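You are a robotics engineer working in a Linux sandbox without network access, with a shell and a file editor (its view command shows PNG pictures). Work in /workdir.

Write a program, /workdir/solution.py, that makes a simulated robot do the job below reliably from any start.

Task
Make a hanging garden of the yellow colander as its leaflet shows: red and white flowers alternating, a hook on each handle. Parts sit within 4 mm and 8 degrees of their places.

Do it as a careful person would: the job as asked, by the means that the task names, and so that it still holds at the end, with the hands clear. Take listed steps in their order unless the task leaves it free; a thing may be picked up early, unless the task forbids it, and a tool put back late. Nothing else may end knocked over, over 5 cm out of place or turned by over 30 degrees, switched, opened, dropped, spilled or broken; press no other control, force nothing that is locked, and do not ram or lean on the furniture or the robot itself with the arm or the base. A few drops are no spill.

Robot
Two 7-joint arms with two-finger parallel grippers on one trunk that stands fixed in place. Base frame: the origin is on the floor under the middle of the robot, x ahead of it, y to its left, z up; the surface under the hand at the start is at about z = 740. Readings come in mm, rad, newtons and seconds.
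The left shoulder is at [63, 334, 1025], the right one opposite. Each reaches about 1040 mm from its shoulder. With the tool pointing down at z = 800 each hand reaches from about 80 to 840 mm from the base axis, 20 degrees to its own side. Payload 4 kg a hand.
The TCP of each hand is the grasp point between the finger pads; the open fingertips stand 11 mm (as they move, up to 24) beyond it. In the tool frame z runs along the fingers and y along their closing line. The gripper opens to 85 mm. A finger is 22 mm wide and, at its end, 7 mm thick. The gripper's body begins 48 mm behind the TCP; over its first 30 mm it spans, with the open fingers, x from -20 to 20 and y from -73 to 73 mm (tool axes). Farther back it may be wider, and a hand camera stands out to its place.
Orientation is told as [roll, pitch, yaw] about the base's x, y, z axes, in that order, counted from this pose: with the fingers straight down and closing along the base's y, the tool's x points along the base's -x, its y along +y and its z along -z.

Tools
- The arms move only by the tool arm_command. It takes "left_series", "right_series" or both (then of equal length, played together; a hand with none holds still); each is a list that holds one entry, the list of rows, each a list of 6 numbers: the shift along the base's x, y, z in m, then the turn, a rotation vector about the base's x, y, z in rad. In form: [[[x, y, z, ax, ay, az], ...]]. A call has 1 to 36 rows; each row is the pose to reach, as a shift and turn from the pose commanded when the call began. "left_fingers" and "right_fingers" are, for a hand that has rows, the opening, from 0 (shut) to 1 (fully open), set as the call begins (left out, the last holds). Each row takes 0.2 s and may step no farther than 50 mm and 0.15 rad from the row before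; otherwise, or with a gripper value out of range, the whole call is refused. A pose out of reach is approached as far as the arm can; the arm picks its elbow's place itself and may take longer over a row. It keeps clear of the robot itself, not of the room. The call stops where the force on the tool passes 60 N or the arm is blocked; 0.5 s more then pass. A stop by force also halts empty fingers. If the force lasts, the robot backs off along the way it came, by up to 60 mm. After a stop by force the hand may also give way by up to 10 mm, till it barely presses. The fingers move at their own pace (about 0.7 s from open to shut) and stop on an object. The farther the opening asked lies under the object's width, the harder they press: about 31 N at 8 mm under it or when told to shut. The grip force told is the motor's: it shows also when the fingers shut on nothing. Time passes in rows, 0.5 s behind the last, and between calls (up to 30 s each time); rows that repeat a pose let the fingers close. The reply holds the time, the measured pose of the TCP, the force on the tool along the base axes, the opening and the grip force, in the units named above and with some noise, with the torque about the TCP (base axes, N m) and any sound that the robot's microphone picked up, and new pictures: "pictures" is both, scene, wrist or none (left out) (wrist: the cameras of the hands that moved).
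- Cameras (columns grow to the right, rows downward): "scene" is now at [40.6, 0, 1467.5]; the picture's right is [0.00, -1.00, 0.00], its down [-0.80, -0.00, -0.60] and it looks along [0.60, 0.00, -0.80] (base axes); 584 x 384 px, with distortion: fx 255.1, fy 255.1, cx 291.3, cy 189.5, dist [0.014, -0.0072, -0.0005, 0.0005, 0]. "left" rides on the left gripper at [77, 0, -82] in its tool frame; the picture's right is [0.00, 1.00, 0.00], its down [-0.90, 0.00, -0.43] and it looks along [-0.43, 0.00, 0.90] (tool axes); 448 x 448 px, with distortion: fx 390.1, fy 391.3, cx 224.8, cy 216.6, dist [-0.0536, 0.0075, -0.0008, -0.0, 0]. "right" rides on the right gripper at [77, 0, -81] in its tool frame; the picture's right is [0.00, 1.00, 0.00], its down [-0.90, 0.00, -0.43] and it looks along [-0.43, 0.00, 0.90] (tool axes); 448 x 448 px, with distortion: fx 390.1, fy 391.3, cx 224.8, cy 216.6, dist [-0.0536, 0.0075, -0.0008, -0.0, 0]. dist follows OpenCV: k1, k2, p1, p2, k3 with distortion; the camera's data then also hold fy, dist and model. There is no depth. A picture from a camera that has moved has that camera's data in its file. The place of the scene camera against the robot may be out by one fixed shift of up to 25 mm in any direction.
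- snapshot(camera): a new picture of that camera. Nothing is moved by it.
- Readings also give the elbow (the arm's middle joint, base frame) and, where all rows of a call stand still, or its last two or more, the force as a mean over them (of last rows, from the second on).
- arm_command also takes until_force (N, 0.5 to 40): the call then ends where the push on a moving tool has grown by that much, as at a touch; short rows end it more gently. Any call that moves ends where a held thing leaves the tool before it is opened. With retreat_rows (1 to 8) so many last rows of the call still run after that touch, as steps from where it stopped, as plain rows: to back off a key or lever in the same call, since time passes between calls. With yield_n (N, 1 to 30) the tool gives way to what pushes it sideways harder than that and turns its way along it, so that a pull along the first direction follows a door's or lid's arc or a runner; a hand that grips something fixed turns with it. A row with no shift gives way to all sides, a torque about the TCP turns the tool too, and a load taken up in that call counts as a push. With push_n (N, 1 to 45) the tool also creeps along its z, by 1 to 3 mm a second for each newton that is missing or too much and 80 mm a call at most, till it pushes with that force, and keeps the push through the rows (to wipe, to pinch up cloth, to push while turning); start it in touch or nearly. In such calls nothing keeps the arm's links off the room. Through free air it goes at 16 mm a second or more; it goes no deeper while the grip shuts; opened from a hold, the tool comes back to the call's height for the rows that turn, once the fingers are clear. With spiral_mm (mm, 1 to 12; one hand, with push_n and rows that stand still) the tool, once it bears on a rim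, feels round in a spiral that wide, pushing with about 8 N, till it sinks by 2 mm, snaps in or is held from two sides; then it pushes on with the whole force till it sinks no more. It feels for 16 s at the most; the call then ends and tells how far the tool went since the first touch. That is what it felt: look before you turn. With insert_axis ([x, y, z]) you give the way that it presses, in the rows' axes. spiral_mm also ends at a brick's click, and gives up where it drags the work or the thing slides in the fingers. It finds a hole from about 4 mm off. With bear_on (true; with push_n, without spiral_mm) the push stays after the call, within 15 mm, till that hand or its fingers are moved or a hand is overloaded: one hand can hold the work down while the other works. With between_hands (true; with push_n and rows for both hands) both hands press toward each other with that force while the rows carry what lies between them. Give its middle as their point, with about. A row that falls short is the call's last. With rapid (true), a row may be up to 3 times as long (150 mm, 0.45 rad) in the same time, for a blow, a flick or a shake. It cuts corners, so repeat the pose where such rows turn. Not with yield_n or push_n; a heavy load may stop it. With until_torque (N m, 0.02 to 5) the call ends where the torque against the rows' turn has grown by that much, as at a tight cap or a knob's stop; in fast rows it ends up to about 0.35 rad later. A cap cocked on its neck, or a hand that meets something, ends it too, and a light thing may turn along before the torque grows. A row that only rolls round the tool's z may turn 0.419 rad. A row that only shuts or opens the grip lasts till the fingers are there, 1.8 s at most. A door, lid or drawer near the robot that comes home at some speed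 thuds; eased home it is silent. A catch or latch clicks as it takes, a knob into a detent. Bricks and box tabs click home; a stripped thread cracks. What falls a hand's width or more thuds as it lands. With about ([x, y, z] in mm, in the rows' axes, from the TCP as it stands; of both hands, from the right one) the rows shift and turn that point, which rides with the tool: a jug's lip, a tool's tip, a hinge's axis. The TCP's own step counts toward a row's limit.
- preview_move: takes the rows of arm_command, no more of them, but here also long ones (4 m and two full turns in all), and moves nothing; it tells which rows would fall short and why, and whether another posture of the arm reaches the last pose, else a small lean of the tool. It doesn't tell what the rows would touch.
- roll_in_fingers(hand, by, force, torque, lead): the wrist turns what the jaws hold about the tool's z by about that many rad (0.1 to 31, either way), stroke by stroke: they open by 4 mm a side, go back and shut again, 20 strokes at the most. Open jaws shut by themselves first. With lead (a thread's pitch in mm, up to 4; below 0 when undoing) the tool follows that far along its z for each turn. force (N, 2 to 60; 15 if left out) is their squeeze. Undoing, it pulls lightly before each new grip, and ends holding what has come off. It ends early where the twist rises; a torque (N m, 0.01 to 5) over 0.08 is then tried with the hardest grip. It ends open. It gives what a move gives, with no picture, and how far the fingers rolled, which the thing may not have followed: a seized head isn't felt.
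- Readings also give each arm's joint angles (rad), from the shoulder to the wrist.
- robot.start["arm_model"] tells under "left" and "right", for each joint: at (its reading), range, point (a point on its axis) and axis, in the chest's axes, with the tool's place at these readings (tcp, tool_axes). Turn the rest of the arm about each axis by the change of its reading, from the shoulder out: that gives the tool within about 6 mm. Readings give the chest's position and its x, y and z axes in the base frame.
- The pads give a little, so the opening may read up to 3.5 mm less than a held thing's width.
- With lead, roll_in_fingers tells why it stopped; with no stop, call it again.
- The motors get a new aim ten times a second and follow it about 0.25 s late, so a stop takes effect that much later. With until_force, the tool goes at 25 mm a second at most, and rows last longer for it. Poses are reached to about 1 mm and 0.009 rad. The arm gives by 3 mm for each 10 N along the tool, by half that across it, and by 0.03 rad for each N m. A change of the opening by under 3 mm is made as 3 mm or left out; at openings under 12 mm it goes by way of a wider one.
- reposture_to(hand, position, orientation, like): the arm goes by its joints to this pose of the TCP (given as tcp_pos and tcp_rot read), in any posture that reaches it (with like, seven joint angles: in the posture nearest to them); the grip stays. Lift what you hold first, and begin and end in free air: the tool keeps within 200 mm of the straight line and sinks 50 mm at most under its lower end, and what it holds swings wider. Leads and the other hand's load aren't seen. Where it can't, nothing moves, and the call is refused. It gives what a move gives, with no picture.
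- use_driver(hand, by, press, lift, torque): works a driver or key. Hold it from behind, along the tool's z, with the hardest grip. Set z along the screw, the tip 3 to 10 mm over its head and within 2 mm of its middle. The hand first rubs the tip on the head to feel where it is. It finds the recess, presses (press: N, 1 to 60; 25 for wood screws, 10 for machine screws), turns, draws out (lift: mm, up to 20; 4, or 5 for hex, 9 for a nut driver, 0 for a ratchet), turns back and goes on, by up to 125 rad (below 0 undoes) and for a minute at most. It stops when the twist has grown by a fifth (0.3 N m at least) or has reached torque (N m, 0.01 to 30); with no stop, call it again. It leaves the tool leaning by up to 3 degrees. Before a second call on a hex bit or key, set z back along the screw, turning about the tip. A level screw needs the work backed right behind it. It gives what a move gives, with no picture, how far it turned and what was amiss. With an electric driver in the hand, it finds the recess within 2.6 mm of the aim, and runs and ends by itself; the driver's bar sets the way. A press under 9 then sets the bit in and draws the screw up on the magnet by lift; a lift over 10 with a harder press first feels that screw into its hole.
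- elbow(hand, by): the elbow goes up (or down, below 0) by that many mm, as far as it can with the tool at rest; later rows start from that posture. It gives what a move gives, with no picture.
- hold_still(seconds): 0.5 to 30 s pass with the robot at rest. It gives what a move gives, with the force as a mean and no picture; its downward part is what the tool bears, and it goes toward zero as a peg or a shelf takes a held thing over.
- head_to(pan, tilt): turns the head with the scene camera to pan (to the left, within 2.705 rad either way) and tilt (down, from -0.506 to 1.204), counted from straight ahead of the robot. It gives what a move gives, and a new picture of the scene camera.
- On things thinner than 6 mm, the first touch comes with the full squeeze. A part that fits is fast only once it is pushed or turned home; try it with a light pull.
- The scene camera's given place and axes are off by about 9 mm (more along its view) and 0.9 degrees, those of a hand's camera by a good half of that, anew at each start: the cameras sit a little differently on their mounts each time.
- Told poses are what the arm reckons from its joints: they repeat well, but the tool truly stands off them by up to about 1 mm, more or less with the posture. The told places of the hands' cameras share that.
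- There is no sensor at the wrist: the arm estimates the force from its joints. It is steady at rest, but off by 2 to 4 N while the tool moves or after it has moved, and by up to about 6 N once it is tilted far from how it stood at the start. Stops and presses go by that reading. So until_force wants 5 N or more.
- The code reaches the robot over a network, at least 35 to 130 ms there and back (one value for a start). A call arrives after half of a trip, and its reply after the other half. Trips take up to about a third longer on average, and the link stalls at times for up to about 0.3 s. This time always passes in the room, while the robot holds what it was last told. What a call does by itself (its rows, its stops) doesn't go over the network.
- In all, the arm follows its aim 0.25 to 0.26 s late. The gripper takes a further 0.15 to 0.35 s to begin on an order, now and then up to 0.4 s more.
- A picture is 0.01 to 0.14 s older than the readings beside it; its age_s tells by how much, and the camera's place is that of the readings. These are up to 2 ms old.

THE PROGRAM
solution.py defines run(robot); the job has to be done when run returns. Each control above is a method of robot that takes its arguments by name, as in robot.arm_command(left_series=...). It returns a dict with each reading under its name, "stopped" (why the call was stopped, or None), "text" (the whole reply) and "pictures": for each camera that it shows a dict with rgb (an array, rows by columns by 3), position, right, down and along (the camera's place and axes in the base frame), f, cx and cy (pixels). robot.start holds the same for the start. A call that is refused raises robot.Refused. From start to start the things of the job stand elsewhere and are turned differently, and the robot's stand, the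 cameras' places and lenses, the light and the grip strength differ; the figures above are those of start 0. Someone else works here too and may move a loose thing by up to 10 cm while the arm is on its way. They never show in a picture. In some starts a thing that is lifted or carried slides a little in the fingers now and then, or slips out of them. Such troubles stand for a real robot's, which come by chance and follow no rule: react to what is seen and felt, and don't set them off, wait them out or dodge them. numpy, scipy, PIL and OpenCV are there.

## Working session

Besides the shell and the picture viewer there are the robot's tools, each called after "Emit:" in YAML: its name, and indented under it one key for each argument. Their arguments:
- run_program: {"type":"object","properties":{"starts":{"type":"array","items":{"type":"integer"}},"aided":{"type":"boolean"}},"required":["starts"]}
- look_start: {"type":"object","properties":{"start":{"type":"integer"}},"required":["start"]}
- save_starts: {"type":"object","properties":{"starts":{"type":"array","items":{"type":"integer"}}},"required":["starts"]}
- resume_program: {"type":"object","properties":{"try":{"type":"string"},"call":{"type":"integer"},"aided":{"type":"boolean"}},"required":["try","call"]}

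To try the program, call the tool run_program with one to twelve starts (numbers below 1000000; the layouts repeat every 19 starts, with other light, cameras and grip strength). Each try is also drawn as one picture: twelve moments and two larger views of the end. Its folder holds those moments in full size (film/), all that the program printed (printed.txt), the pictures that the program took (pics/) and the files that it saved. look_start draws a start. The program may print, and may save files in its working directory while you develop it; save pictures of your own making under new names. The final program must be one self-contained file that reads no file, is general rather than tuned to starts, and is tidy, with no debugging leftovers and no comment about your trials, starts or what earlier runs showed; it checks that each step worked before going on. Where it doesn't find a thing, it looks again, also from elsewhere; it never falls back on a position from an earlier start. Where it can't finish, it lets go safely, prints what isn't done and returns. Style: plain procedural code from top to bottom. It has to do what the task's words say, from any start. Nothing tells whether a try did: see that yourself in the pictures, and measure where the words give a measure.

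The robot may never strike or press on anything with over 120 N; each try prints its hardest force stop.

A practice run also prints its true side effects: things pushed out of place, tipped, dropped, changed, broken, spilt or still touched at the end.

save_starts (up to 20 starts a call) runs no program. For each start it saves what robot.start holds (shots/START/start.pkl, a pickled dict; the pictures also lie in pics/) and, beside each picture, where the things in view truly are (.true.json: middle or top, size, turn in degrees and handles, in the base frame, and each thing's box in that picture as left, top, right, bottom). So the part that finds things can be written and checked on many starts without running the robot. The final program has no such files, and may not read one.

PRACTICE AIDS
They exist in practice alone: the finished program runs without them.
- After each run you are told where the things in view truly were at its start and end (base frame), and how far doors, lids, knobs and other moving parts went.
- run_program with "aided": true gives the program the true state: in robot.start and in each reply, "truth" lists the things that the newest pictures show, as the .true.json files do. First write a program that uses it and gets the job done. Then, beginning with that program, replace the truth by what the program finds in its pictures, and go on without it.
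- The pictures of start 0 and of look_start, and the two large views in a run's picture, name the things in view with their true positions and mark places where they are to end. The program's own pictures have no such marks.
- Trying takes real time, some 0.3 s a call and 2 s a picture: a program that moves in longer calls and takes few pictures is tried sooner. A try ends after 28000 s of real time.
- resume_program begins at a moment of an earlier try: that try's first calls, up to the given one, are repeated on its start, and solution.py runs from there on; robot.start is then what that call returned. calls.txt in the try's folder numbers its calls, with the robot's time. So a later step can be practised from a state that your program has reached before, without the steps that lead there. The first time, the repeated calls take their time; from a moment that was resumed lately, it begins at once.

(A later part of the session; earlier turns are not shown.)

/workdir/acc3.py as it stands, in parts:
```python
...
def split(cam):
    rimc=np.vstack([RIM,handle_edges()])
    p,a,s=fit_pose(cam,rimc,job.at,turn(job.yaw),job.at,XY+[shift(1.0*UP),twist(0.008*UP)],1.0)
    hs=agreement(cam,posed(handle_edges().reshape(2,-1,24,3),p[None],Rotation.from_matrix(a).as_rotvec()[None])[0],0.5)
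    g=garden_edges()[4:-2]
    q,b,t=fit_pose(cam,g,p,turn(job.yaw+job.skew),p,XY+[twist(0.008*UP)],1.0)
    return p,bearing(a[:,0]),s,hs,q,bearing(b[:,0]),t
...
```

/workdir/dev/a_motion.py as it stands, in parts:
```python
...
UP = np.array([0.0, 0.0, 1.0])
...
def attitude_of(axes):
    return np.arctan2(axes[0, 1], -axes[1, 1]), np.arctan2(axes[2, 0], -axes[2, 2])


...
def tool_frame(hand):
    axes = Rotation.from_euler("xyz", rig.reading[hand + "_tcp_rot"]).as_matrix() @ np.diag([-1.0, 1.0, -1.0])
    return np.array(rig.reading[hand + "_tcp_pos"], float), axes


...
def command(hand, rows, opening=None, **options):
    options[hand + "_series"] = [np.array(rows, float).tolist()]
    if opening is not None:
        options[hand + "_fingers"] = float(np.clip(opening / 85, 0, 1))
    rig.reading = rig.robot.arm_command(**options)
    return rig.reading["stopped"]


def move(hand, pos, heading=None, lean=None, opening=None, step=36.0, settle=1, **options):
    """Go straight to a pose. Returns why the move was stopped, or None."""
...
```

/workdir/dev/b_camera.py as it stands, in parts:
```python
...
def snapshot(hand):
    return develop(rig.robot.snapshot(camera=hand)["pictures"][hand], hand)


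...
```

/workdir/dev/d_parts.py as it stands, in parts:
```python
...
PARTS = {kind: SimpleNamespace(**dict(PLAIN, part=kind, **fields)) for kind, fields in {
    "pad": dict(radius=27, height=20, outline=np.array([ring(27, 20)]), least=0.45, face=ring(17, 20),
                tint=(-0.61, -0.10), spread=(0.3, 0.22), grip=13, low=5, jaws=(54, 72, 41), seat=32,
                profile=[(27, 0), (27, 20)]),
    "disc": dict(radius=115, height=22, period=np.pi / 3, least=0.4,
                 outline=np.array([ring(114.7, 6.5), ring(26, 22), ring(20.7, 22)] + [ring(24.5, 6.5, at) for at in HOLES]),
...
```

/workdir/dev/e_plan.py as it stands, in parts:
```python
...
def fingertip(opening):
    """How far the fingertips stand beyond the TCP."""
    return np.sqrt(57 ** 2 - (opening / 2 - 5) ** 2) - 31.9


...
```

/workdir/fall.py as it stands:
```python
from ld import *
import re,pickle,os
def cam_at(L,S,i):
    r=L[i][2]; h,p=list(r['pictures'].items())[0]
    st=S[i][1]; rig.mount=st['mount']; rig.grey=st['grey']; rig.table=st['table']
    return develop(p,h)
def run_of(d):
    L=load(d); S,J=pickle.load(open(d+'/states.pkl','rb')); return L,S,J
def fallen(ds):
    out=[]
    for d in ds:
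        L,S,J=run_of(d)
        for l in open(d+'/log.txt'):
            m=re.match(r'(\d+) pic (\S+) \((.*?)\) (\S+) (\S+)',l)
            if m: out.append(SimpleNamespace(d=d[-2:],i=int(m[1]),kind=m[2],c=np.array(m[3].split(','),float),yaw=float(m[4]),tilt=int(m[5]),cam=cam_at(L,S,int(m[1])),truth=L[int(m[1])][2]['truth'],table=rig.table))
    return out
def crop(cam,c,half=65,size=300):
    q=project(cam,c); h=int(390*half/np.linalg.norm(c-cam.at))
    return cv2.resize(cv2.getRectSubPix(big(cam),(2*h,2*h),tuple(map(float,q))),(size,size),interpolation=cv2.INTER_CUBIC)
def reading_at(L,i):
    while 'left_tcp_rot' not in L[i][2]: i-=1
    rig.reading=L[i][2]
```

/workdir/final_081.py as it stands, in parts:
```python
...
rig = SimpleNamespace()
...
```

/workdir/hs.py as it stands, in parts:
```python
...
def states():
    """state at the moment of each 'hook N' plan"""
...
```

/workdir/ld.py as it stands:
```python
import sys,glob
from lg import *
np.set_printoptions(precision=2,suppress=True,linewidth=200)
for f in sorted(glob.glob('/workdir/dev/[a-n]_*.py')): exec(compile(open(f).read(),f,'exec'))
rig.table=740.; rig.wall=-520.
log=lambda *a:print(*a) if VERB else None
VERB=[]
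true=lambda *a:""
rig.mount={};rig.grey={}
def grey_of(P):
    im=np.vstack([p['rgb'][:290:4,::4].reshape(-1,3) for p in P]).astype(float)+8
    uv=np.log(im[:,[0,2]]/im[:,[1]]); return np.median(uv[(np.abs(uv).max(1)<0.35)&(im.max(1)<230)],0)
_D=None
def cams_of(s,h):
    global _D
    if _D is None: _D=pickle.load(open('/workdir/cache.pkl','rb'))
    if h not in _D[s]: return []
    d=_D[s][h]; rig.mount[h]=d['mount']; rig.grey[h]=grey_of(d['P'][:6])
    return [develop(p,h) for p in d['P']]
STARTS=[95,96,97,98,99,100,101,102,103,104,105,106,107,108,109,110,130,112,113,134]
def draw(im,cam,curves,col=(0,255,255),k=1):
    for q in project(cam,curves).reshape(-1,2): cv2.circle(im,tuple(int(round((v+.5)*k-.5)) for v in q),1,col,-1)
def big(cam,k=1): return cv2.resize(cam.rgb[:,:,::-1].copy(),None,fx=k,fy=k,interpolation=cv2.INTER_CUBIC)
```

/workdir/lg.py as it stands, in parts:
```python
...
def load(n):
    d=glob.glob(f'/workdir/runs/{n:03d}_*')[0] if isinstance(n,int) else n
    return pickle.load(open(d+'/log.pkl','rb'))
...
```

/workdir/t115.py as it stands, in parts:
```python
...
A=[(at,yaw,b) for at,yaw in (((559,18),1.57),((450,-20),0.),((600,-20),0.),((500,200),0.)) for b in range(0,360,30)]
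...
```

View /tmp/a.png

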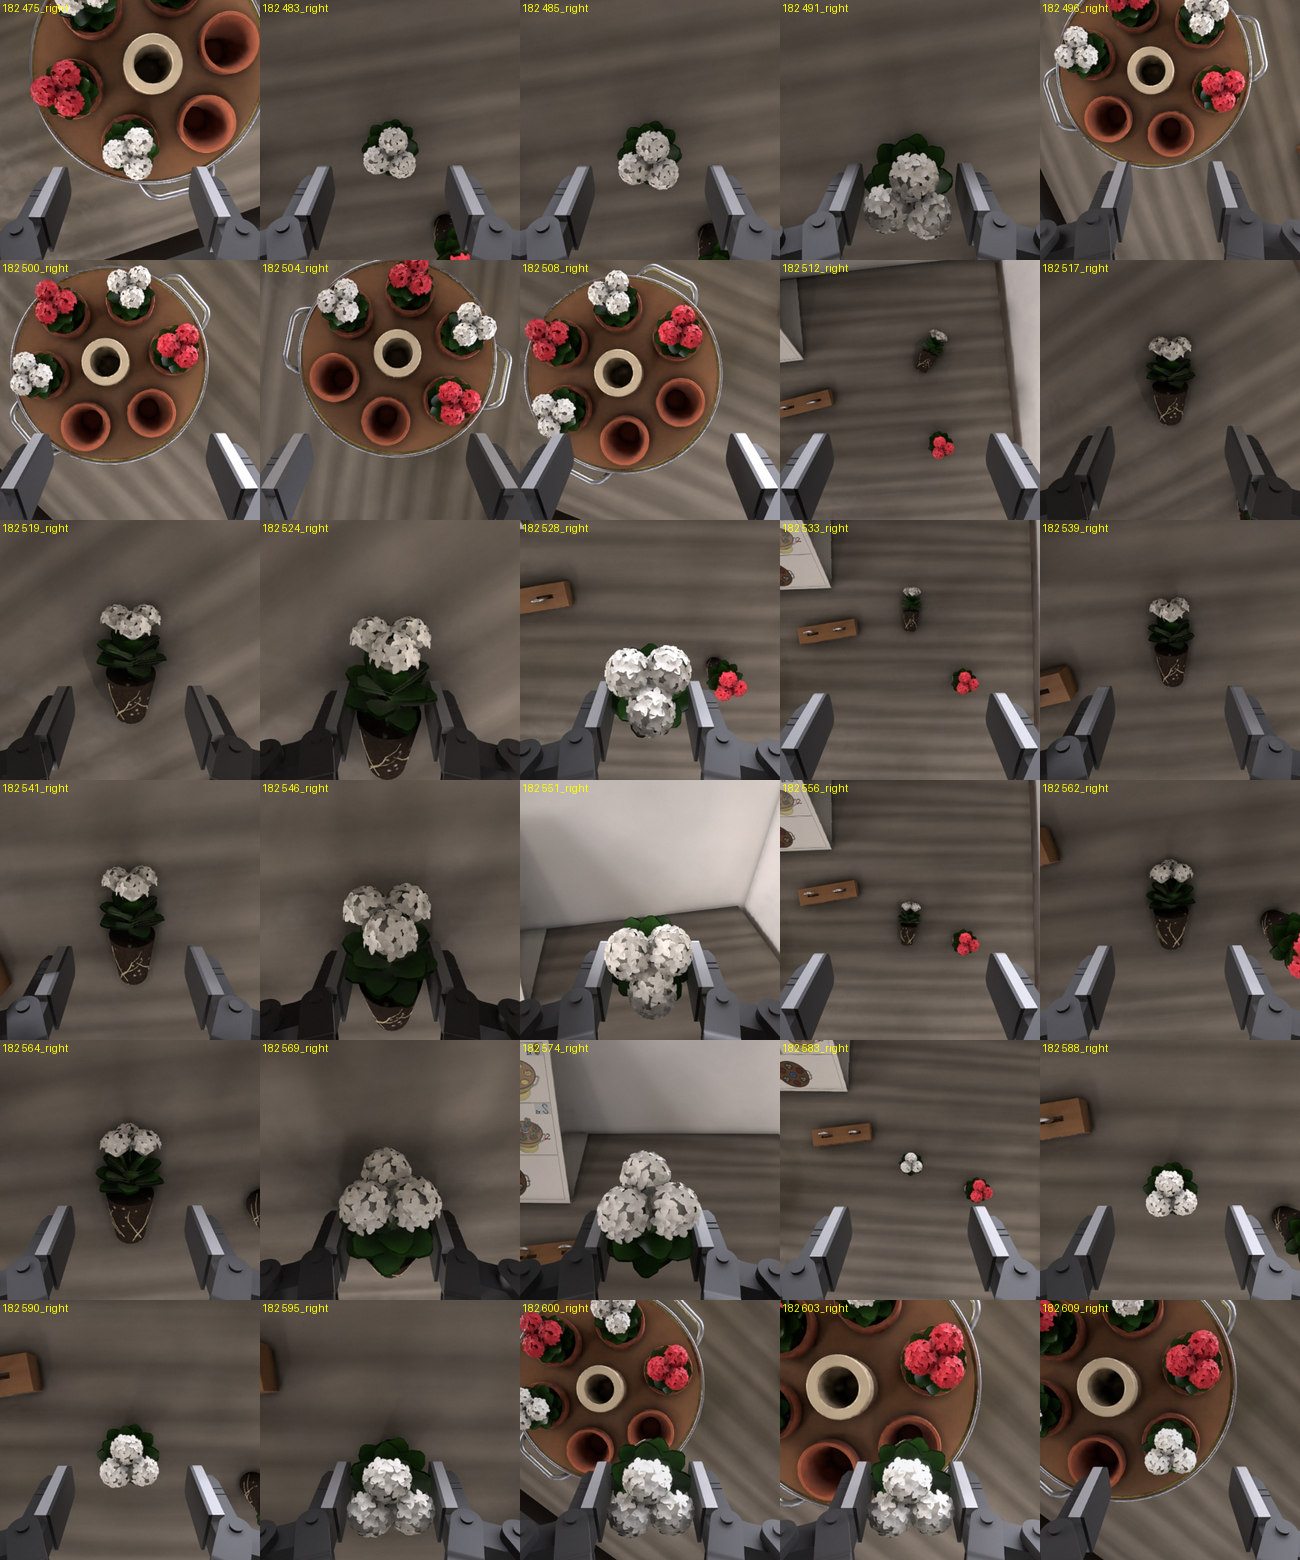

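```bash
cd /workdir && wc -l runs/081_start182/calls.txt; awk '$1>=486 && $1<=597' runs/081_start182/calls.txt | awk '{printf "%s:%s ", $1, substr($4,1,4)}'; echo; cat > solution.py <<'E'
def run(robot):
    r = robot.start
    print({k: r[k] for k in r if k.startswith("right_") and "joint" not in k and "elbow" not in k})
E
```

```text
757 runs/081_start182/calls.txt
486:repo 487:snap 488:arm_ 489:arm_ 490:repo 491:arm_ 492:snap 493:arm_ 494:snap 495:arm_ 496:arm_ 497:arm_ 498:arm_ 499:snap 500:arm_ 501:arm_ 502:repo 503:repo 504:snap 505:arm_ 506:arm_ 507:arm_ 508:repo 509:snap 510:arm_ 511:arm_ 512:repo 513:arm_ 514:snap 515:arm_ 516:snap 517:arm_ 518:arm_ 519:arm_ 520:arm_ 521:snap 522:arm_ 523:arm_ 524:repo 525:repo 526:snap 527:arm_ 528:arm_ 529:arm_ 530:arm_ 531:arm_ 532:arm_ 533:repo 534:snap 535:arm_ 536:arm_ 537:repo 538:arm_ 539:snap 540:arm_ 541:snap 542:arm_ 543:arm_ 544:arm_ 545:arm_ 546:snap 547:arm_ 548:arm_ 549:repo 550:repo 551:snap 552:arm_ 553:arm_ 554:snap 555:arm_ 556:arm_ 557:arm_ 558:arm_ 559:arm_ 560:snap 561:arm_ 562:arm_ 563:arm_ 564:repo 565:repo 566:arm_ 567:snap 568:arm_ 569:snap 570:arm_ 571:arm_ 572:arm_ 573:arm_ 574:snap 575:arm_ 576:arm_ 577:repo 578:repo 579:snap 580:arm_ 581:snap 582:arm_ 583:arm_ 584:arm_ 585:arm_ 586:arm_ 587:snap 588:arm_ 589:repo 590:repo 591:arm_ 592:arm_ 593:repo 594:repo 595:arm_ 596:snap 597:arm_ 
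```

```bash
cd /workdir && cat > p2c.py <<'E'
import glob,os,sys
def p2c(r):
    ps=sorted(int(os.path.basename(p).split('_')[0]) for p in glob.glob('runs/%s/pics/*.png'%r) if not os.path.basename(p).startswith('000'))
    cs=[l.split() for l in open('runs/%s/calls.txt'%r)]
    sn=[int(c[0]) for c in cs if c[3] in('snapshot','head_to')]
    assert len(ps)==len(sn),(len(ps),len(sn))
    return dict(zip(ps,sn)),cs
if __name__=='__main__':
    m,cs=p2c(sys.argv[1]); lo,hi=map(int,sys.argv[2:4]); inv={v:k for k,v in m.items()}
    print(' '.join('%s(%s):%s'%(c[0],c[1],'PIC%d'%inv[int(c[0])] if int(c[0]) in inv else c[3][:3]) for c in cs if m[lo]<=int(c[0])<=m[hi]))
E
python p2c.py 081_start182 485 609
```

```text
441(675.2):PIC485 442(676.2):arm 443(678.9):arm 444(681.2):arm 445(682.5):arm 446(682.6):PIC491 447(684.3):arm 448(686.0):arm 449(688.1):rep 450(689.9):rep 451(689.9):PIC496 452(692.1):arm 453(692.8):arm 454(695.4):rep 455(695.5):PIC500 456(697.2):arm 457(698.0):arm 458(702.5):rep 459(702.6):PIC504 460(704.4):arm 461(705.1):arm 462(711.7):rep 463(711.8):PIC508 464(714.1):rep 465(716.3):rep 466(716.4):PIC512 467(719.2):arm 468(720.0):arm 469(723.3):rep 470(724.4):arm 471(724.5):PIC517 472(728.5):arm 473(728.6):PIC519 474(729.6):arm 475(732.2):arm 476(735.1):arm 477(735.6):arm 478(735.6):PIC524 479(737.2):arm 480(738.9):arm 481(742.3):rep 482(742.4):PIC528 483(744.6):arm 484(745.3):arm 485(746.0):arm 486(747.6):rep 487(747.6):PIC533 488(750.3):arm 489(751.0):arm 490(754.1):rep 491(755.2):arm 492(755.2):PIC539 493(759.1):arm 494(759.1):PIC541 495(760.4):arm 496(763.0):arm 497(765.9):arm 498(766.4):arm 499(766.4):PIC546 500(767.8):arm 501(769.6):arm 502(774.4):rep 503(779.4):rep 504(779.4):PIC551 505(781.6):arm 506(782.4):arm 507(783.1):arm 508(790.2):rep 509(790.2):PIC556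 510(793.1):arm 511(793.9):arm 512(795.5):rep 513(796.7):arm 514(796.7):PIC562 515(800.8):arm 516(800.8):PIC564 517(802.5):arm 518(805.1):arm 519(807.1):arm 520(807.8):arm 521(807.8):PIC569 522(809.2):arm 523(811.0):arm 524(815.2):rep 525(819.8):rep 526(819.9):PIC574 527(826.8):arm 528(830.0):arm 529(831.9):arm 530(832.7):arm 531(834.2):arm 532(835.6):arm 533(841.4):rep 534(841.4):PIC583 535(843.5):arm 536(844.3):arm 537(846.2):rep 538(847.4):arm 539(847.4):PIC588 540(849.3):arm 541(849.3):PIC590 542(850.3):arm 543(853.0):arm 544(854.9):arm 545(855.6):arm 546(855.9):PIC595 547(857.3):arm 548(858.8):arm 549(860.5):rep 550(862.3):rep 551(862.4):PIC600 552(864.1):arm 553(865.0):arm 554(865.1):PIC603 555(866.1):arm 556(869.3):arm 557(871.4):arm 558(872.2):arm 559(873.7):arm 560(873.8):PIC609
```

```bash
cd /workdir && cp final_081.py solution.py && cat > thl.py <<'E'
from fall import *
from multiprocessing import Pool
def one(d):
    out=[]
    try: L,S,J=run_of(d)
    except Exception: return out
    for l in open(d+'/log.txt'):
        m=re.match(r'(\d+)\s+held (\d+) (\d+)(.*)',l)
        if not m or int(m[1]) not in S: continue
        i=int(m[1]); ld=S[i][0]['load']
        if ld is None: continue
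        reading_at(L,i); r=rig.reading
        g=i
        while not (L[g][0]=='arm_command' and ld.hand+'_fingers' in L[g][1]): g-=1
        F=[L[k][2][ld.hand+'_gripper_force'] for k in range(g+1,i) if ld.hand+'_gripper_force' in L[k][2]]
        out.append((d[5:],i,ld.kind,int(m[2]),int(m[3]),r[ld.hand+'_gripper_force'],r[ld.hand+'_opening'],ld.width,F,m[4]))
    return out
if __name__=='__main__':
    ds=[d for d in sorted(glob.glob('runs/0[3-7]*')) if os.path.exists(d+'/states.pkl')]
    with Pool(2) as p: rows=sum(p.map(one,ds),[])
    pickle.dump(rows,open('thl.pkl','wb'))
    for kinds in (('red','white'),('lying red','lying white'),('pad',)):
        R=[r for r in rows if r[2] in kinds]; A=np.array([r[3:8] for r in R],float)
        ok=A[:,0]>=A[:,1]/4
        print(kinds,len(R),'held: count pct',np.percentile(A[ok,0],[0,1,10,50]),'ratio',np.percentile(A[ok,0]/A[ok,1],[0,1,10,50]),'force',np.percentile(A[ok,2],[0,1,10,50,90,100]))
        for r,o in zip(R,ok):
            if not o or (kinds[0]=='lying red'): print('  ',*r[:8],r[8][-6:],r[9][:40])
E
python thl.py
```

```text
('red', 'white') 788 held: count pct [ 158.   1475.22 2727.8  4133.  ] ratio [0.32 0.62 0.81 0.97] force [ 0.   0.2  0.6  1.   1.6 11.8]
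   030_start11 349 white 910 4850 0.1 43.6 44.4 [1.5, 0.9, 0.9, 0.1]  T[-2.3 40.3 -218.8] yaw 164 tilt 77
   034_start40 428 red 512 3917 0.1 44.0 44.8 [0.7, 0.9, 0.5, 0.1]  
   034_start40 546 white 817 4369 0.0 44.8 44.8 [0.6, 0.0, 0.1, 0.0]  
   034_start43 372 red 919 3925 0.2 42.8 43.1 [1.1, 1.6, 1.2, 1.1, 0.2]  
   036_start1 849 red 0 13939 0.0 40.7 14 [1.6, 0.0, 0.0, 0.0]  T[225.3 -100.8 -148.7] yaw -110 tilt 72
   036_start1 952 red 0 13459 0.2 41.0 14 [1.5, 0.1, 0.0, 0.2]  T[201.3 -135.8 -138.5] yaw -94 tilt 73
   036_start1 1052 red 0 14679 0.2 41.0 14 [0.8, 0.0, 0.0, 0.2]  T[210.4 -139.6 -145.6] yaw -80 tilt 77
   037_start52 543 red 45 1136 0.1 44.5 44.9 [1.4, 0.0, 0.0, 0.0, 0.1]  
   037_start58 415 white 0 3686 0.0 44.3 45.0 [1.3, 0.9, 0.0]  
   037_start59 517 white 0 4455 0.1 43.6 44.4 [0.9, 0.1, 0.0, 0.1, 0.1]  
   037_start61 395 white 334 3563 0.1 42.9 43.7 [1.5, 1.6, 1.8, 1.7, 0.1]  
   037_start61 509 white 0 6234 0.0 41.0 14 [5.8, 5.2, 5.5, 11.8, 0.0]  
   037_start61 526 white 0 1829 0.0 40.7 14 [0.0, 0.1, 0.1, 0.0]  
   037_start61 542 white 0 1812 0.1 41.0 14 [0.0, 0.1, 0.1, 0.1]  
   037_start61 560 white 0 1954 0.1 41.0 14 [0.1, 0.0, 0.1, 0.1]  
   037_start61 576 white 0 1926 0.0 40.3 14 [0.0, 0.0, 0.1, 0.0]  
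   037_start61 598 white 0 1450 0.1 38.0 14 [0.0, 0.1, 0.0, 0.1]  
   037_start61 614 white 0 1865 0.0 39.1 14 [0.1, 0.1, 0.0, 0.0]  
   037_start61 636 white 0 1133 0.1 35.3 14 [0.1, 0.1, 0.1, 0.1]  
   037_start61 658 white 0 1194 0.0 32.3 14 [0.8, 0.3, 0.1, 0.0]  
   046_start63 402 white 0 4756 0.0 43.5 44.8 [1.5, 0.1, 0.0]  
   046_start68 475 red 0 4135 0.1 44.4 44.8 [0.7, 0.8, 0.1, 0.0, 0.1]  
   046_start69 616 red 0 4361 0.0 44.0 44.8 [1.4, 0.2, 0.0]  
   046_start70 415 red 0 4386 0.0 42.8 43.2 [1.3, 1.4, 1.8, 0.0]  
   072_start157 408 red 0 4144 0.0 42.8 43.6 [1.8, 1.3, 0.1, 0.1, 0.0]  
   072_start163 490 white 0 3892 0.1 44.4 45.1 [0.6, 0.1, 0.1, 0.0, 0.1]  
   072_start163 522 white 0 3900 0.0 44.8 45.1 [0.9, 0.2, 0.0, 0.0, 0.0]  
   075_start161 438 white 0 4876 0.0 43.9 44.7 [1.5, 1.8, 1.3, 0.0]  
   075_start161 524 white 0 5344 0.1 44.7 44.7 [1.4, 0.0, 0.0, 0.1]  
('lying red', 'lying white') 50 held: count pct [1476.   1786.96 3168.8  6039.  ] ratio [0.27 0.28 0.51 0.99] force [0.4  0.45 0.66 1.3  2.24 3.7 ]
   030_start11 540 lying white 8545 9152 0.9 44.4 44.4 [1.4, 0.8, 0.5, 0.9]  T[8.8 -10.5 -17.6] yaw -176 tilt 79
   030_start11 568 lying white 6975 5327 0.6 44.4 44.4 [1.0, 0.2, 0.1, 1.2, 0.6]  T[3.7 -11.8 -64.6] yaw 133 tilt 52
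   030_start11 597 lying white 3221 5949 1.4 44.9 44.9 [0.5, 0.7, 1.3, 1.1, 1.4]  T[-15.0 -4.4 -79.4] yaw -142 tilt 33
   030_start11 628 lying white 8672 3038 1.6 44.0 44.0 [0.8, 0.6, 0.8, 0.3, 0.8, 1.6]  T[-14.0 -4.5 -68.8] yaw 41 tilt 47
   030_start11 659 lying white 8077 3112 0.8 44.4 44.4 [1.1, 0.3, 0.4, 0.7, 0.6, 0.8]  T[-13.4 -4.3 -69.6] yaw -138 tilt 48
   030_start11 690 lying white 10028 3296 1.2 44.4 44.4 [0.6, 0.9, 0.6, 0.9, 0.6, 1.2]  T[-10.9 -4.0 -67.9] yaw 44 tilt 54
   030_start11 722 lying white 6640 3134 0.9 44.0 44.0 [1.4, 0.6, 1.4, 1.3, 0.9, 0.9]  T[-14.4 -4.8 -69.5] yaw -141 tilt 41
   030_start11 753 lying white 6806 3166 1.0 44.4 44.4 [0.9, 0.1, 0.5, 0.6, 0.3, 1.0]  T[-14.1 -4.1 -70.8] yaw 39 tilt 41
   030_start11 784 lying white 4949 3365 0.7 44.4 44.4 [0.9, 0.3, 0.2, 0.5, 0.8, 0.7]  T[-15.2 -5.3 -70.0] yaw -142 tilt 35
   030_start11 815 lying white 8553 3043 0.5 44.9 44.9 [0.0, 0.7, 0.4, 0.1, 0.6, 0.5]  T[-13.8 -4.6 -68.2] yaw 41 tilt 46
   030_start11 846 lying white 7401 3296 0.4 44.0 44.0 [1.0, 0.6, 1.1, 0.6, 1.2, 0.4]  T[-15.1 -5.5 -69.4] yaw -139 tilt 43
   031_start11 24 lying white 6087 5944 0.9 42.9 42.9 [1.1, 1.7, 1.2, 1.5, 1.7, 0.9]  T[-4.2 -3.1 -16.0] yaw 86 tilt 79
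   032_start11 24 lying white 4600 4359 2.7 42.0 42.0 [1.7, 2.0, 1.8, 1.6, 2.2, 2.7]  T[-0.4 -1.1 -16.5] yaw 76 tilt 79
   032_start11 54 lying white 4662 4855 2.1 41.6 41.6 [1.8, 2.2, 2.0, 2.4, 1.7, 2.1]  T[-0.6 -0.2 -16.0] yaw 84 tilt 79
   032_start11 84 lying white 4730 4842 1.9 41.6 41.6 [1.6, 1.9, 2.4, 2.7, 2.5, 1.9]  T[2.6 1.7 -16.0] yaw 82 tilt 79
   032_start11 114 lying white 4197 4410 2.3 42.0 42.0 [1.7, 2.4, 1.9, 2.1, 2.4, 2.3]  T[-1.2 -0.8 -17.5] yaw 82 tilt 78
   032_start11 144 lying white 4595 4655 2.0 41.6 42.0 [2.4, 2.5, 1.9, 2.7, 2.0, 2.0]  T[-0.1 0.3 -16.5] yaw 84 tilt 79
   032_start11 177 lying white 4558 4581 2.0 42.0 42.0 [2.3, 1.7, 1.9, 2.1, 1.5, 2.0]  T[-15.6 -14.8 -47.5] yaw 56 tilt 5
   033_start35 625 lying white 5722 6583 1.4 41.9 41.9 [1.9, 1.9, 1.3, 2.0, 1.4, 1.4]  T[-10.6 -19.1 -45.9] yaw -163 tilt 3
   034_start40 496 lying red 2803 2889 1.3 42.0 42.0 [1.5, 1.5, 1.3, 1.0, 1.2, 1.3]  
   034_start43 530 lying red 10703 10492 2.1 41.7 41.7 [1.3, 1.5, 1.8, 1.9, 1.5, 2.1]  
   035_start7 1025 lying white 9264 9666 3.7 40.0 40.3 [3.3, 3.3, 3.5, 3.7]  T[-72.2 -169.8 -137.9] yaw -14 tilt 0
   035_start7 1051 lying white 10439 11203 1.8 41.7 41.7 [2.0, 1.6, 2.0, 2.2, 1.8]  T[-101.0 -169.4 -164.0] yaw -14 tilt 0
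   036_start1 1364 lying red 12079 11222 1.3 42.1 42.1 [1.6, 2.2, 1.5, 1.5, 1.3]  T[-4.8 -22.2 -43.1] yaw -85 tilt 1
   037_start58 557 lying white 6039 5299 1.6 41.5 41.5 [1.8, 1.7, 1.2, 1.6]  
   037_start58 584 lying white 2864 9760 1.1 41.5 41.5 [1.3, 1.1, 0.9, 0.9, 0.9, 1.1]  
   037_start58 609 lying white 5778 7017 0.7 41.9 41.9 [1.2, 0.8, 0.6, 0.6, 0.7]  
   037_start61 700 lying white 7115 9368 1.4 41.4 41.4 [1.8, 1.4, 1.1, 1.2, 1.5, 1.4]  
   039_start61 67 lying white 3216 6852 1.2 41.4 41.4 [0.1, 0.3, 1.6, 1.0, 1.2]  
   039_start61 97 lying white 4051 4536 0.5 41.0 41.0 [0.5, 0.5, 0.0, 0.4, 0.5, 0.5]  
   039_start61 125 lying white 6994 1503 1.3 42.2 41.4 [0.8, 1.4, 0.6, 0.5, 1.1, 1.3]  
   039_start61 153 lying white 8581 4191 0.8 41.0 41.0 [0.0, 0.7, 0.8, 0.9, 0.5, 0.8]  
   039_start61 182 lying white 4485 4982 2.4 42.2 42.2 [2.3, 1.7, 2.0, 1.6, 1.8, 2.4]  
   045_start61 63 lying white 6769 7181 1.3 41.0 41.0 [1.5, 0.8, 0.9, 1.0, 1.3]  
   046_start63 521 lying white 3098 5177 2.3 41.9 42.2 [2.6, 1.3, 1.5, 1.1, 2.3]  
   046_start68 512 lying red 4377 4439 1.0 42.0 42.0 [1.8, 1.5, 1.1, 1.3, 1.0]  
   046_start69 653 lying red 10455 10559 1.9 42.4 42.4 [2.6, 2.4, 1.7, 2.1, 2.3, 1.9]  
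   046_start69 662 lying red 10684 10559 2.2 42.4 42.4 [1.9, 2.3, 2.0, 1.9, 1.8, 2.2]  
   046_start70 561 lying red 4105 5183 1.8 42.2 42.2 [1.8, 1.6, 1.6, 1.8, 1.8]  
   054_start80 118 lying red 3351 9701 0.5 41.6 42.0 [1.2, 1.3, 0.7, 0.8, 0.5]  T[-15.1 -5.1 -55.1] yaw 36 tilt 29
   054_start80 148 lying red 9729 4223 1.9 41.2 41.6 [1.0, 4.7, 1.0, 1.6, 1.9]  T[-1.7 -0.6 -42.3] yaw 59 tilt 64
   054_start80 176 lying red 2152 5579 0.8 41.6 41.6 [0.7, 0.8, 1.3, 0.8]  T[-2.6 -1.0 -33.2] yaw 58 tilt 58
   054_start80 180 lying red 8543 5579 1.2 41.6 41.6 [0.8, 1.3, 0.8, 0.6, 0.2, 1.2]  T[-0.6 10.6 -53.2] yaw -67 tilt 50
   054_start80 207 lying red 4788 4828 1.0 40.7 40.7 [1.1, 1.5, 0.6, 1.0, 1.1, 1.0]  T[-0.1 21.3 -45.1] yaw 105 tilt 1
   058_start80 113 lying red 5842 4990 1.5 41.6 41.6 [2.1, 1.3, 2.0, 1.3, 1.5]  T[3.5 -20.6 -43.3] yaw 85 tilt 1
   072_start157 521 lying red 0 3449 0.1 40.8 41.2 [1.8, 1.1, 0.7, 1.2, 1.2, 0.1]  
   072_start157 543 lying red 433 3563 0.0 41.6 41.6 [2.4, 1.1, 0.0, 0.1, 0.0]  
   072_start157 566 lying red 398 6480 0.8 41.6 41.6 [1.1, 0.1, 0.6, 0.5, 0.8]  
   072_start157 588 lying red 1476 5522 1.4 41.6 41.6 [1.4, 0.7, 0.8, 0.7, 1.4]  
   075_start161 499 lying white 11725 8925 1.7 41.6 41.6 [2.3, 2.2, 1.6, 2.3, 1.7]  
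('pad',) 185 held: count pct [12202.  14323.7 17067.  18907. ] ratio [0.64 0.82 0.93 0.98] force [0.   2.03 3.3  3.9  5.   7.1 ]
   030_start4 97 pad 3562 21808 0.2 40.4 42.4 [4.8, 3.9, 0.1, 0.2]  T[7.8 -13.1 -170.5] yaw -14 tilt 0
   033_start33 99 pad 0 19394 0.0 41.2 47.6 [23.0, 0.2, 0.0, 0.0, 0.0]  T[375.6 354.2 -258.3] yaw -61 tilt 0
   033_start36 102 pad 0 19519 0.0 41.2 50.8 [7.3, 0.1, 0.0, 0.1, 0.1, 0.0]  T[384.3 441.9 -173.2] yaw 42 tilt 0
   034_start41 102 pad 0 16699 0.0 40.7 42.3 [3.6, 3.8, 0.2, 0.1, 0.1, 0.0]  
   035_start5 114 pad 0 18499 0.1 40.7 42.6 [0.0, 0.0, 0.0, 0.0, 0.1, 0.1]  T[66.6 -201.5 -204.1] yaw 32 tilt 0
   037_start51 103 pad 0 18651 0.0 41.2 39.6 [25.1, 24.2, 0.0, 0.1, 0.0, 0.0]  
   046_start62 105 pad 0 20876 0.1 41.7 38.8 [5.7, 19.4, 0.1, 0.0, 0.1, 0.1]  
   046_start70 112 pad 0 19763 0.2 41.1 42.8 [0.0, 0.0, 0.0, 0.1, 0.0, 0.2]  
   046_start71 101 pad 2652 19903 0.1 41.5 42.8 [3.8, 3.5, 3.0, 15.7, 0.1]  
   046_start72 102 pad 0 18617 0.1 41.3 44.2 [4.4, 0.2, 0.1, 0.0, 0.1]  
   052_start80 104 pad 0 19114 0.0 41.6 40.7 [5.3, 18.6, 0.1, 0.1, 0.1, 0.0]  T[235.1 225.0 -172.4] yaw -17 tilt 0
   057_start80 84 pad 0 14375 0.1 44.8 14 [1.1, 0.8, 0.1, 0.1, 0.1]  T[-150.8 -230.2 -243.0] yaw -19 tilt 10
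   067_start143 101 pad 0 22696 0.0 40.3 42.9 [4.5, 0.0, 0.0, 0.0]  
   077_start175 102 pad 0 18344 0.1 40.8 48.0 [15.4, 13.6, 0.1, 0.2, 0.2, 0.1]  
```

```bash
cd /workdir && cat > solution.py <<'E'
def run(robot):
    r = robot.start
    print({k: r[k] for k in r if k.startswith("right_") and "joint" not in k and "elbow" not in k})
E
```

```text
(no output)
```

Emit:
resume_program:
  try: "081_start182"
  call: 503

```text
start 182: the program ran to its end; ended at 779 s after 0 calls; force stops 0; side effects: cp plant3 broken; cp plant3 is still touched; picture: runs/082_start182/film.png
truly, at the start (base frame, mm): yellow colander middle [474.0, 114.0, 805.0], turned 175.0 degrees; blue cup stopper middle [759.0, 601.0, 756.0], turned 86.0 degrees; cork pot disc middle [479.0, 401.0, 751.0], turned -12.0 degrees; clay watering cup middle [761.0, 430.0, 780.0], turned -130.0 degrees; round drain pad middle [689.0, 318.0, 750.0], turned 138.0 degrees; white flower plug middle [837.0, -352.0, 788.0], turned 145.0 degrees; red flower plug middle [480.0, -493.0, 788.0], turned -23.0 degrees; little clay pot middle [428.0, -321.0, 767.0], turned 98.0 degrees; white flower plug middle [723.0, -294.0, 788.0], turned 68.0 degrees; little clay pot middle [544.0, -97.0, 767.0], turned -67.0 degrees; red flower plug middle [588.0, -449.0, 788.0], turned -2.0 degrees; little clay pot middle [374.0, -73.0, 767.0], turned -28.0 degrees; large steel hook middle [696.0, -123.0, 770.0], turned -82.0 degrees; little clay pot middle [566.0, -354.0, 767.0], turned 106.0 degrees; red flower plug middle [533.0, -255.0, 788.0], turned -66.0 degrees; little clay pot middle [811.0, -246.0, 767.0], turned -128.0 degrees
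truly, at the end (base frame, mm): yellow colander middle [474.0, 114.0, 805.0], turned 175.0 degrees; blue cup stopper middle [759.0, 601.0, 756.0], turned 86.0 degrees; cork pot disc middle [473.0, 114.0, 875.0], turned -65.0 degrees; clay watering cup middle [473.0, 114.0, 864.0], turned -174.0 degrees; round drain pad middle [473.0, 114.0, 782.0], turned 108.0 degrees; white flower plug middle [544.0, 147.0, 882.0], turned -145.0 degrees; red flower plug middle [537.0, 70.0, 882.0], turned 113.0 degrees; little clay pot middle [412.0, 158.0, 857.0], turned 79.0 degrees; white flower plug middle [411.0, 157.0, 882.0], turned 49.0 degrees; little clay pot middle [544.0, 147.0, 857.0], turned -16.0 degrees; little clay pot middle [480.0, 191.0, 857.0], turned -43.0 degrees; large steel hook middle [696.0, -123.0, 770.0], turned -82.0 degrees; little clay pot middle [403.0, 82.0, 857.0], turned 173.0 degrees; red flower plug middle [479.0, 191.0, 882.0], turned 55.0 degrees; little clay pot middle [468.0, 38.0, 857.0], turned -59.0 degrees; little clay pot middle [538.0, 70.0, 857.0], turned 139.0 degrees
{'right_tcp_pos': [659.6, -341.4, 1003.9], 'right_tcp_rot': [0.0, 1.326, 2.967], 'right_contact_force': [-0.3, -2.9, -1.2], 'right_moment': [0.28, -0.36, 0.45], 'right_opening': 41.6, 'right_gripper_force': 1.4}
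```

Emit:
resume_program:
  try: "081_start182"
  call: 481

```text
start 182: the program ran to its end; ended at 742 s after 0 calls; force stops 0; side effects: cp plant3 broken; cp plant3 is still touched; picture: runs/083_start182/film.png
truly, at the start (base frame, mm): yellow colander middle [474.0, 114.0, 805.0], turned 175.0 degrees; blue cup stopper middle [759.0, 601.0, 756.0], turned 86.0 degrees; cork pot disc middle [479.0, 401.0, 751.0], turned -12.0 degrees; clay watering cup middle [761.0, 430.0, 780.0], turned -130.0 degrees; round drain pad middle [689.0, 318.0, 750.0], turned 138.0 degrees; white flower plug middle [837.0, -352.0, 788.0], turned 145.0 degrees; red flower plug middle [480.0, -493.0, 788.0], turned -23.0 degrees; little clay pot middle [428.0, -321.0, 767.0], turned 98.0 degrees; white flower plug middle [723.0, -294.0, 788.0], turned 68.0 degrees; little clay pot middle [544.0, -97.0, 767.0], turned -67.0 degrees; red flower plug middle [588.0, -449.0, 788.0], turned -2.0 degrees; little clay pot middle [374.0, -73.0, 767.0], turned -28.0 degrees; large steel hook middle [696.0, -123.0, 770.0], turned -82.0 degrees; little clay pot middle [566.0, -354.0, 767.0], turned 106.0 degrees; red flower plug middle [533.0, -255.0, 788.0], turned -66.0 degrees; little clay pot middle [811.0, -246.0, 767.0], turned -128.0 degrees
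truly, at the end (base frame, mm): yellow colander middle [474.0, 114.0, 805.0], turned 175.0 degrees; blue cup stopper middle [759.0, 601.0, 756.0], turned 86.0 degrees; cork pot disc middle [473.0, 114.0, 875.0], turned -65.0 degrees; clay watering cup middle [473.0, 114.0, 864.0], turned -174.0 degrees; round drain pad middle [473.0, 114.0, 782.0], turned 108.0 degrees; white flower plug middle [544.0, 147.0, 882.0], turned -145.0 degrees; red flower plug middle [537.0, 70.0, 882.0], turned 113.0 degrees; little clay pot middle [412.0, 158.0, 857.0], turned 79.0 degrees; white flower plug middle [411.0, 157.0, 882.0], turned 49.0 degrees; little clay pot middle [544.0, 147.0, 857.0], turned -16.0 degrees; red flower plug middle [588.0, -449.0, 788.0], turned -2.0 degrees; little clay pot middle [480.0, 191.0, 857.0], turned -43.0 degrees; large steel hook middle [696.0, -123.0, 770.0], turned -82.0 degrees; little clay pot middle [403.0, 82.0, 857.0], turned 173.0 degrees; red flower plug middle [479.0, 191.0, 882.0], turned 55.0 degrees; little clay pot middle [468.0, 38.0, 857.0], turned -59.0 degrees
{'right_tcp_pos': [659.8, -340.9, 1003.8], 'right_tcp_rot': [0.002, 0.154, 3.14], 'right_contact_force': [0.2, -0.8, -2.5], 'right_moment': [0.2, -0.17, -0.01], 'right_opening': 41.6, 'right_gripper_force': 1.3}
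```

Emit:
resume_program:
  try: "081_start182"
  call: 473

```text
start 182: the program ran to its end; ended at 729 s after 0 calls; force stops 0; side effects: none; picture: runs/084_start182/film.png
truly, at the start (base frame, mm): yellow colander middle [474.0, 114.0, 805.0], turned 175.0 degrees; blue cup stopper middle [759.0, 601.0, 756.0], turned 86.0 degrees; cork pot disc middle [479.0, 401.0, 751.0], turned -12.0 degrees; clay watering cup middle [761.0, 430.0, 780.0], turned -130.0 degrees; round drain pad middle [689.0, 318.0, 750.0], turned 138.0 degrees; white flower plug middle [837.0, -352.0, 788.0], turned 145.0 degrees; red flower plug middle [480.0, -493.0, 788.0], turned -23.0 degrees; little clay pot middle [428.0, -321.0, 767.0], turned 98.0 degrees; white flower plug middle [723.0, -294.0, 788.0], turned 68.0 degrees; little clay pot middle [544.0, -97.0, 767.0], turned -67.0 degrees; red flower plug middle [588.0, -449.0, 788.0], turned -2.0 degrees; little clay pot middle [374.0, -73.0, 767.0], turned -28.0 degrees; large steel hook middle [696.0, -123.0, 770.0], turned -82.0 degrees; little clay pot middle [566.0, -354.0, 767.0], turned 106.0 degrees; red flower plug middle [533.0, -255.0, 788.0], turned -66.0 degrees; little clay pot middle [811.0, -246.0, 767.0], turned -128.0 degrees
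truly, at the end (base frame, mm): yellow colander middle [474.0, 114.0, 805.0], turned 175.0 degrees; blue cup stopper middle [759.0, 601.0, 756.0], turned 86.0 degrees; cork pot disc middle [473.0, 114.0, 875.0], turned -65.0 degrees; clay watering cup middle [473.0, 114.0, 864.0], turned -174.0 degrees; round drain pad middle [473.0, 114.0, 782.0], turned 108.0 degrees; white flower plug middle [544.0, 147.0, 882.0], turned -145.0 degrees; red flower plug middle [537.0, 70.0, 882.0], turned 113.0 degrees; little clay pot middle [412.0, 158.0, 857.0], turned 79.0 degrees; white flower plug middle [411.0, 157.0, 882.0], turned 49.0 degrees; little clay pot middle [544.0, 147.0, 857.0], turned -16.0 degrees; red flower plug middle [588.0, -449.0, 788.0], turned -2.0 degrees; little clay pot middle [480.0, 191.0, 857.0], turned -43.0 degrees; large steel hook middle [696.0, -123.0, 770.0], turned -82.0 degrees; little clay pot middle [403.0, 82.0, 857.0], turned 173.0 degrees; red flower plug middle [479.0, 191.0, 882.0], turned 55.0 degrees; little clay pot middle [468.0, 38.0, 857.0], turned -59.0 degrees
{'right_tcp_pos': [783.1, -451.2, 827.2], 'right_tcp_rot': [-0.007, 0.148, 2.559], 'right_contact_force': [0.3, -3.2, 0.7], 'right_moment': [0.48, 0.0, 0.15], 'right_opening': 64.4, 'right_gripper_force': 0.0}
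```

```bash
cd /workdir && python - <<'E'
from fall import *
import json
for n in (519,524,546,569):
    j=json.load(open('runs/081_start182/pics/%d_right.json'%n))
    C=np.array([j['right'],j['down'],j['along']]).T
    M=np.array([[0,1,0],[-0.903,0,-0.43],[-0.43,0,0.903]]).T
    T=Rotation.from_matrix(C@np.linalg.inv(M)).as_matrix()
    print(n,np.array(j['position'])-T@[77,0,-81],attitude_of(T))
j=json.load(open('runs/081_start182/pics/524_right.json')); print(j)
sh=PARTS['lying white']; print(sh.grip,sh.low,sh.height,sh.jaws,fingertip(45),fingertip(41),fingertip(64))
E
cat dev/rec.py | grep -n "def run" ; cat exp/body.py | head -30
```

```text
519 [ 782.85 -450.8   828.62] (np.float64(-0.5825939315856998), np.float64(0.14975585738136996))
524 [ 781.46 -451.56  772.69] (np.float64(-0.5820557281137323), np.float64(0.1501493152152445))
546 [ 743.38 -342.73  771.15] (np.float64(-0.1039551426892936), np.float64(-0.04631485332681742))
569 [ 627.72 -335.11  768.87] (np.float64(-0.13893124578114943), np.float64(-0.2531359946885021))
{'position': [835.1, -486.5, 864.3], 'right': [-0.5497, -0.8353, 0.0033], 'down': [-0.7989, 0.5269, 0.29], 'along': [-0.244, 0.1569, -0.957], 'f': 390.1, 'cx': 224.8, 'cy': 216.6, 'fy': 391.3, 'dist': [-0.0536, 0.0075, -0.0008, -0.0, 0], 'model': 'radial', 'age_s': 0.118}
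21.93571297596344 8.93571297596344 50.34118504197352 (45, 64, 41) 22.347119739208274 22.952073798535643 18.29960159204453
34:def run(robot):
def body():
    job.load.misses=0
    back_off('left', 90)
    for side in (0, 1):
        hang_hook(side); log('X hung', side)
    inspect()
```

```bash
cd /workdir && mkdir -p exp && cat > exp/g1.py <<'E'
def show(tag):
    r = rig.reading
    print(tag, r["time_s"], np.round(tool_frame("right")[0], 1), r["right_contact_force"], r["right_opening"], r["right_gripper_force"], r["stopped"])
def flower():
    r = rig.robot.snapshot(camera="right")
    print([(t["centre"], t["yaw"], t["tilt"], t["size"]) for t in r.get("truth") or [] if "white" in t["name"] and t["centre"][2] < 830])
def run(robot):
    rig.robot, rig.reading, rig.table, rig.wall = robot, robot.start, 740.0, -800.0
    goal, att = np.array([781.5, -451.5, 771.6]), (-0.582, 0.15)
    flower()
    move(hand := "right", goal + 47.4 * UP, *att); show("above")
    move(hand, goal, *att, step=10, until_force=8); show("down"); flower()
    command(hand, np.zeros((1, 6)), 41); show("shut")
    for k in range(3):
        command(hand, np.zeros((1, 6))); show("shut")
    flower()
    move(hand, tool_frame(hand)[0] + 50 * UP, step=15, settle=0); show("lift"); flower()
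E
cat dev/a_motion.py exp/g1.py | grep -v '#DEV' > solution.py
```

```text
(no output)
```

Emit:
resume_program:
  try: "081_start182"
  call: 473
  aided: true

```text
start 182: the program ran to its end; ended at 739 s after 11 calls; force stops 0; side effects: cp plant3 is still touched; picture: runs/085_start182/film.png
truly, at the start (base frame, mm): yellow colander middle [474.0, 114.0, 805.0], turned 175.0 degrees; blue cup stopper middle [759.0, 601.0, 756.0], turned 86.0 degrees; cork pot disc middle [479.0, 401.0, 751.0], turned -12.0 degrees; clay watering cup middle [761.0, 430.0, 780.0], turned -130.0 degrees; round drain pad middle [689.0, 318.0, 750.0], turned 138.0 degrees; white flower plug middle [837.0, -352.0, 788.0], turned 145.0 degrees; red flower plug middle [480.0, -493.0, 788.0], turned -23.0 degrees; little clay pot middle [428.0, -321.0, 767.0], turned 98.0 degrees; white flower plug middle [723.0, -294.0, 788.0], turned 68.0 degrees; little clay pot middle [544.0, -97.0, 767.0], turned -67.0 degrees; red flower plug middle [588.0, -449.0, 788.0], turned -2.0 degrees; little clay pot middle [374.0, -73.0, 767.0], turned -28.0 degrees; large steel hook middle [696.0, -123.0, 770.0], turned -82.0 degrees; little clay pot middle [566.0, -354.0, 767.0], turned 106.0 degrees; red flower plug middle [533.0, -255.0, 788.0], turned -66.0 degrees; little clay pot middle [811.0, -246.0, 767.0], turned -128.0 degrees
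truly, at the end (base frame, mm): yellow colander middle [474.0, 114.0, 805.0], turned 175.0 degrees; blue cup stopper middle [759.0, 601.0, 756.0], turned 86.0 degrees; cork pot disc middle [473.0, 114.0, 875.0], turned -65.0 degrees; clay watering cup middle [473.0, 114.0, 864.0], turned -174.0 degrees; white flower plug middle [544.0, 147.0, 882.0], turned -145.0 degrees; red flower plug middle [537.0, 70.0, 882.0], turned 113.0 degrees; little clay pot middle [412.0, 158.0, 857.0], turned 79.0 degrees; white flower plug middle [411.0, 157.0, 882.0], turned 49.0 degrees; little clay pot middle [544.0, 147.0, 857.0], turned -16.0 degrees; red flower plug middle [588.0, -449.0, 788.0], turned -2.0 degrees; little clay pot middle [480.0, 191.0, 857.0], turned -43.0 degrees; large steel hook middle [696.0, -123.0, 770.0], turned -82.0 degrees; little clay pot middle [403.0, 82.0, 857.0], turned 173.0 degrees; red flower plug middle [479.0, 191.0, 882.0], turned 55.0 degrees; little clay pot middle [468.0, 38.0, 857.0], turned -59.0 degrees; little clay pot middle [538.0, 70.0, 857.0], turned 139.0 degrees
[]
above 729.6 [ 781.8 -451.9  819. ] [0.2, -1.1, 0.0] 64.4 0.0 None
down 732.2 [ 780.9 -451.2  771.6] [-0.9, -0.5, -1.4] 64.4 0.1 None
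[]
shut 734.9 [ 781.  -451.   770.7] [0.6, -1.5, -0.3] 50.5 0.2 stopped in row 1 (right hand): the held thing left the tool; the commanded pose is now the measured one
shut 735.7 [ 780.9 -451.1  770.7] [0.3, -2.1, 0.8] 41.6 2.1 None
shut 737.1 [ 780.8 -451.1  771.2] [0.8, -1.5, 0.3] 41.6 1.7 None
shut 737.9 [ 780.9 -451.2  771.5] [0.8, -1.6, 0.3] 41.6 1.9 None
[]
lift 739.3 [ 780.8 -451.2  821.9] [0.0, -1.0, -1.7] 41.6 1.8 None
[]
```

```bash
cd /workdir && cat > solution.py <<'E'
def run(robot):
    r = robot.start
    print({k: r[k] for k in r if k.startswith("right_") and "joint" not in k and "elbow" not in k}, r["stopped"], r["text"][:200])
E
```

```text
(no output)
```

Emit:
resume_program:
  try: "081_start182"
  call: 476

```text
start 182: the program ran to its end; ended at 735 s after 0 calls; force stops 0; side effects: cp plant3 broken; cp plant3 is still touched; picture: runs/086_start182/film.png
truly, at the start (base frame, mm): yellow colander middle [474.0, 114.0, 805.0], turned 175.0 degrees; blue cup stopper middle [759.0, 601.0, 756.0], turned 86.0 degrees; cork pot disc middle [479.0, 401.0, 751.0], turned -12.0 degrees; clay watering cup middle [761.0, 430.0, 780.0], turned -130.0 degrees; round drain pad middle [689.0, 318.0, 750.0], turned 138.0 degrees; white flower plug middle [837.0, -352.0, 788.0], turned 145.0 degrees; red flower plug middle [480.0, -493.0, 788.0], turned -23.0 degrees; little clay pot middle [428.0, -321.0, 767.0], turned 98.0 degrees; white flower plug middle [723.0, -294.0, 788.0], turned 68.0 degrees; little clay pot middle [544.0, -97.0, 767.0], turned -67.0 degrees; red flower plug middle [588.0, -449.0, 788.0], turned -2.0 degrees; little clay pot middle [374.0, -73.0, 767.0], turned -28.0 degrees; large steel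 hook middle [696.0, -123.0, 770.0], turned -82.0 degrees; little clay pot middle [566.0, -354.0, 767.0], turned 106.0 degrees; red flower plug middle [533.0, -255.0, 788.0], turned -66.0 degrees; little clay pot middle [811.0, -246.0, 767.0], turned -128.0 degrees
truly, at the end (base frame, mm): yellow colander middle [474.0, 114.0, 805.0], turned 175.0 degrees; blue cup stopper middle [759.0, 601.0, 756.0], turned 86.0 degrees; cork pot disc middle [473.0, 114.0, 875.0], turned -65.0 degrees; clay watering cup middle [473.0, 114.0, 864.0], turned -174.0 degrees; white flower plug middle [544.0, 147.0, 882.0], turned -145.0 degrees; red flower plug middle [537.0, 70.0, 882.0], turned 113.0 degrees; little clay pot middle [412.0, 158.0, 857.0], turned 79.0 degrees; white flower plug middle [411.0, 157.0, 882.0], turned 49.0 degrees; little clay pot middle [544.0, 147.0, 857.0], turned -16.0 degrees; red flower plug middle [588.0, -449.0, 788.0], turned -2.0 degrees; little clay pot middle [480.0, 191.0, 857.0], turned -43.0 degrees; large steel hook middle [696.0, -123.0, 770.0], turned -82.0 degrees; little clay pot middle [403.0, 82.0, 857.0], turned 173.0 degrees; red flower plug middle [479.0, 191.0, 882.0], turned 55.0 degrees; little clay pot middle [468.0, 38.0, 857.0], turned -59.0 degrees; little clay pot middle [538.0, 70.0, 857.0], turned 139.0 degrees
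{'right_tcp_pos': [781.9, -451.5, 771.5], 'right_tcp_rot': [0.005, 0.148, 2.562], 'right_contact_force': [1.1, -1.9, -0.9], 'right_mean force': [-0.91, -1.81, 0.76], 'right_moment': [0.35, -0.03, 0.12], 'right_opening': 41.6, 'right_gripper_force': 0.3} stopped in row 5 (right hand): the held thing left the tool; the commanded pose is now the measured one time_s: 735.1
left_tcp_pos: [300.0, 580.1, 1100.4]
left_tcp_rot: [0.002, 0.003, 3.138]
left_contact_force: [0.2, 0.4, 0.2]
left_mean force: [-0.08, 0.38, 0.21]
left_moment: [-0.17, -0.01, -0.12]
left_
```

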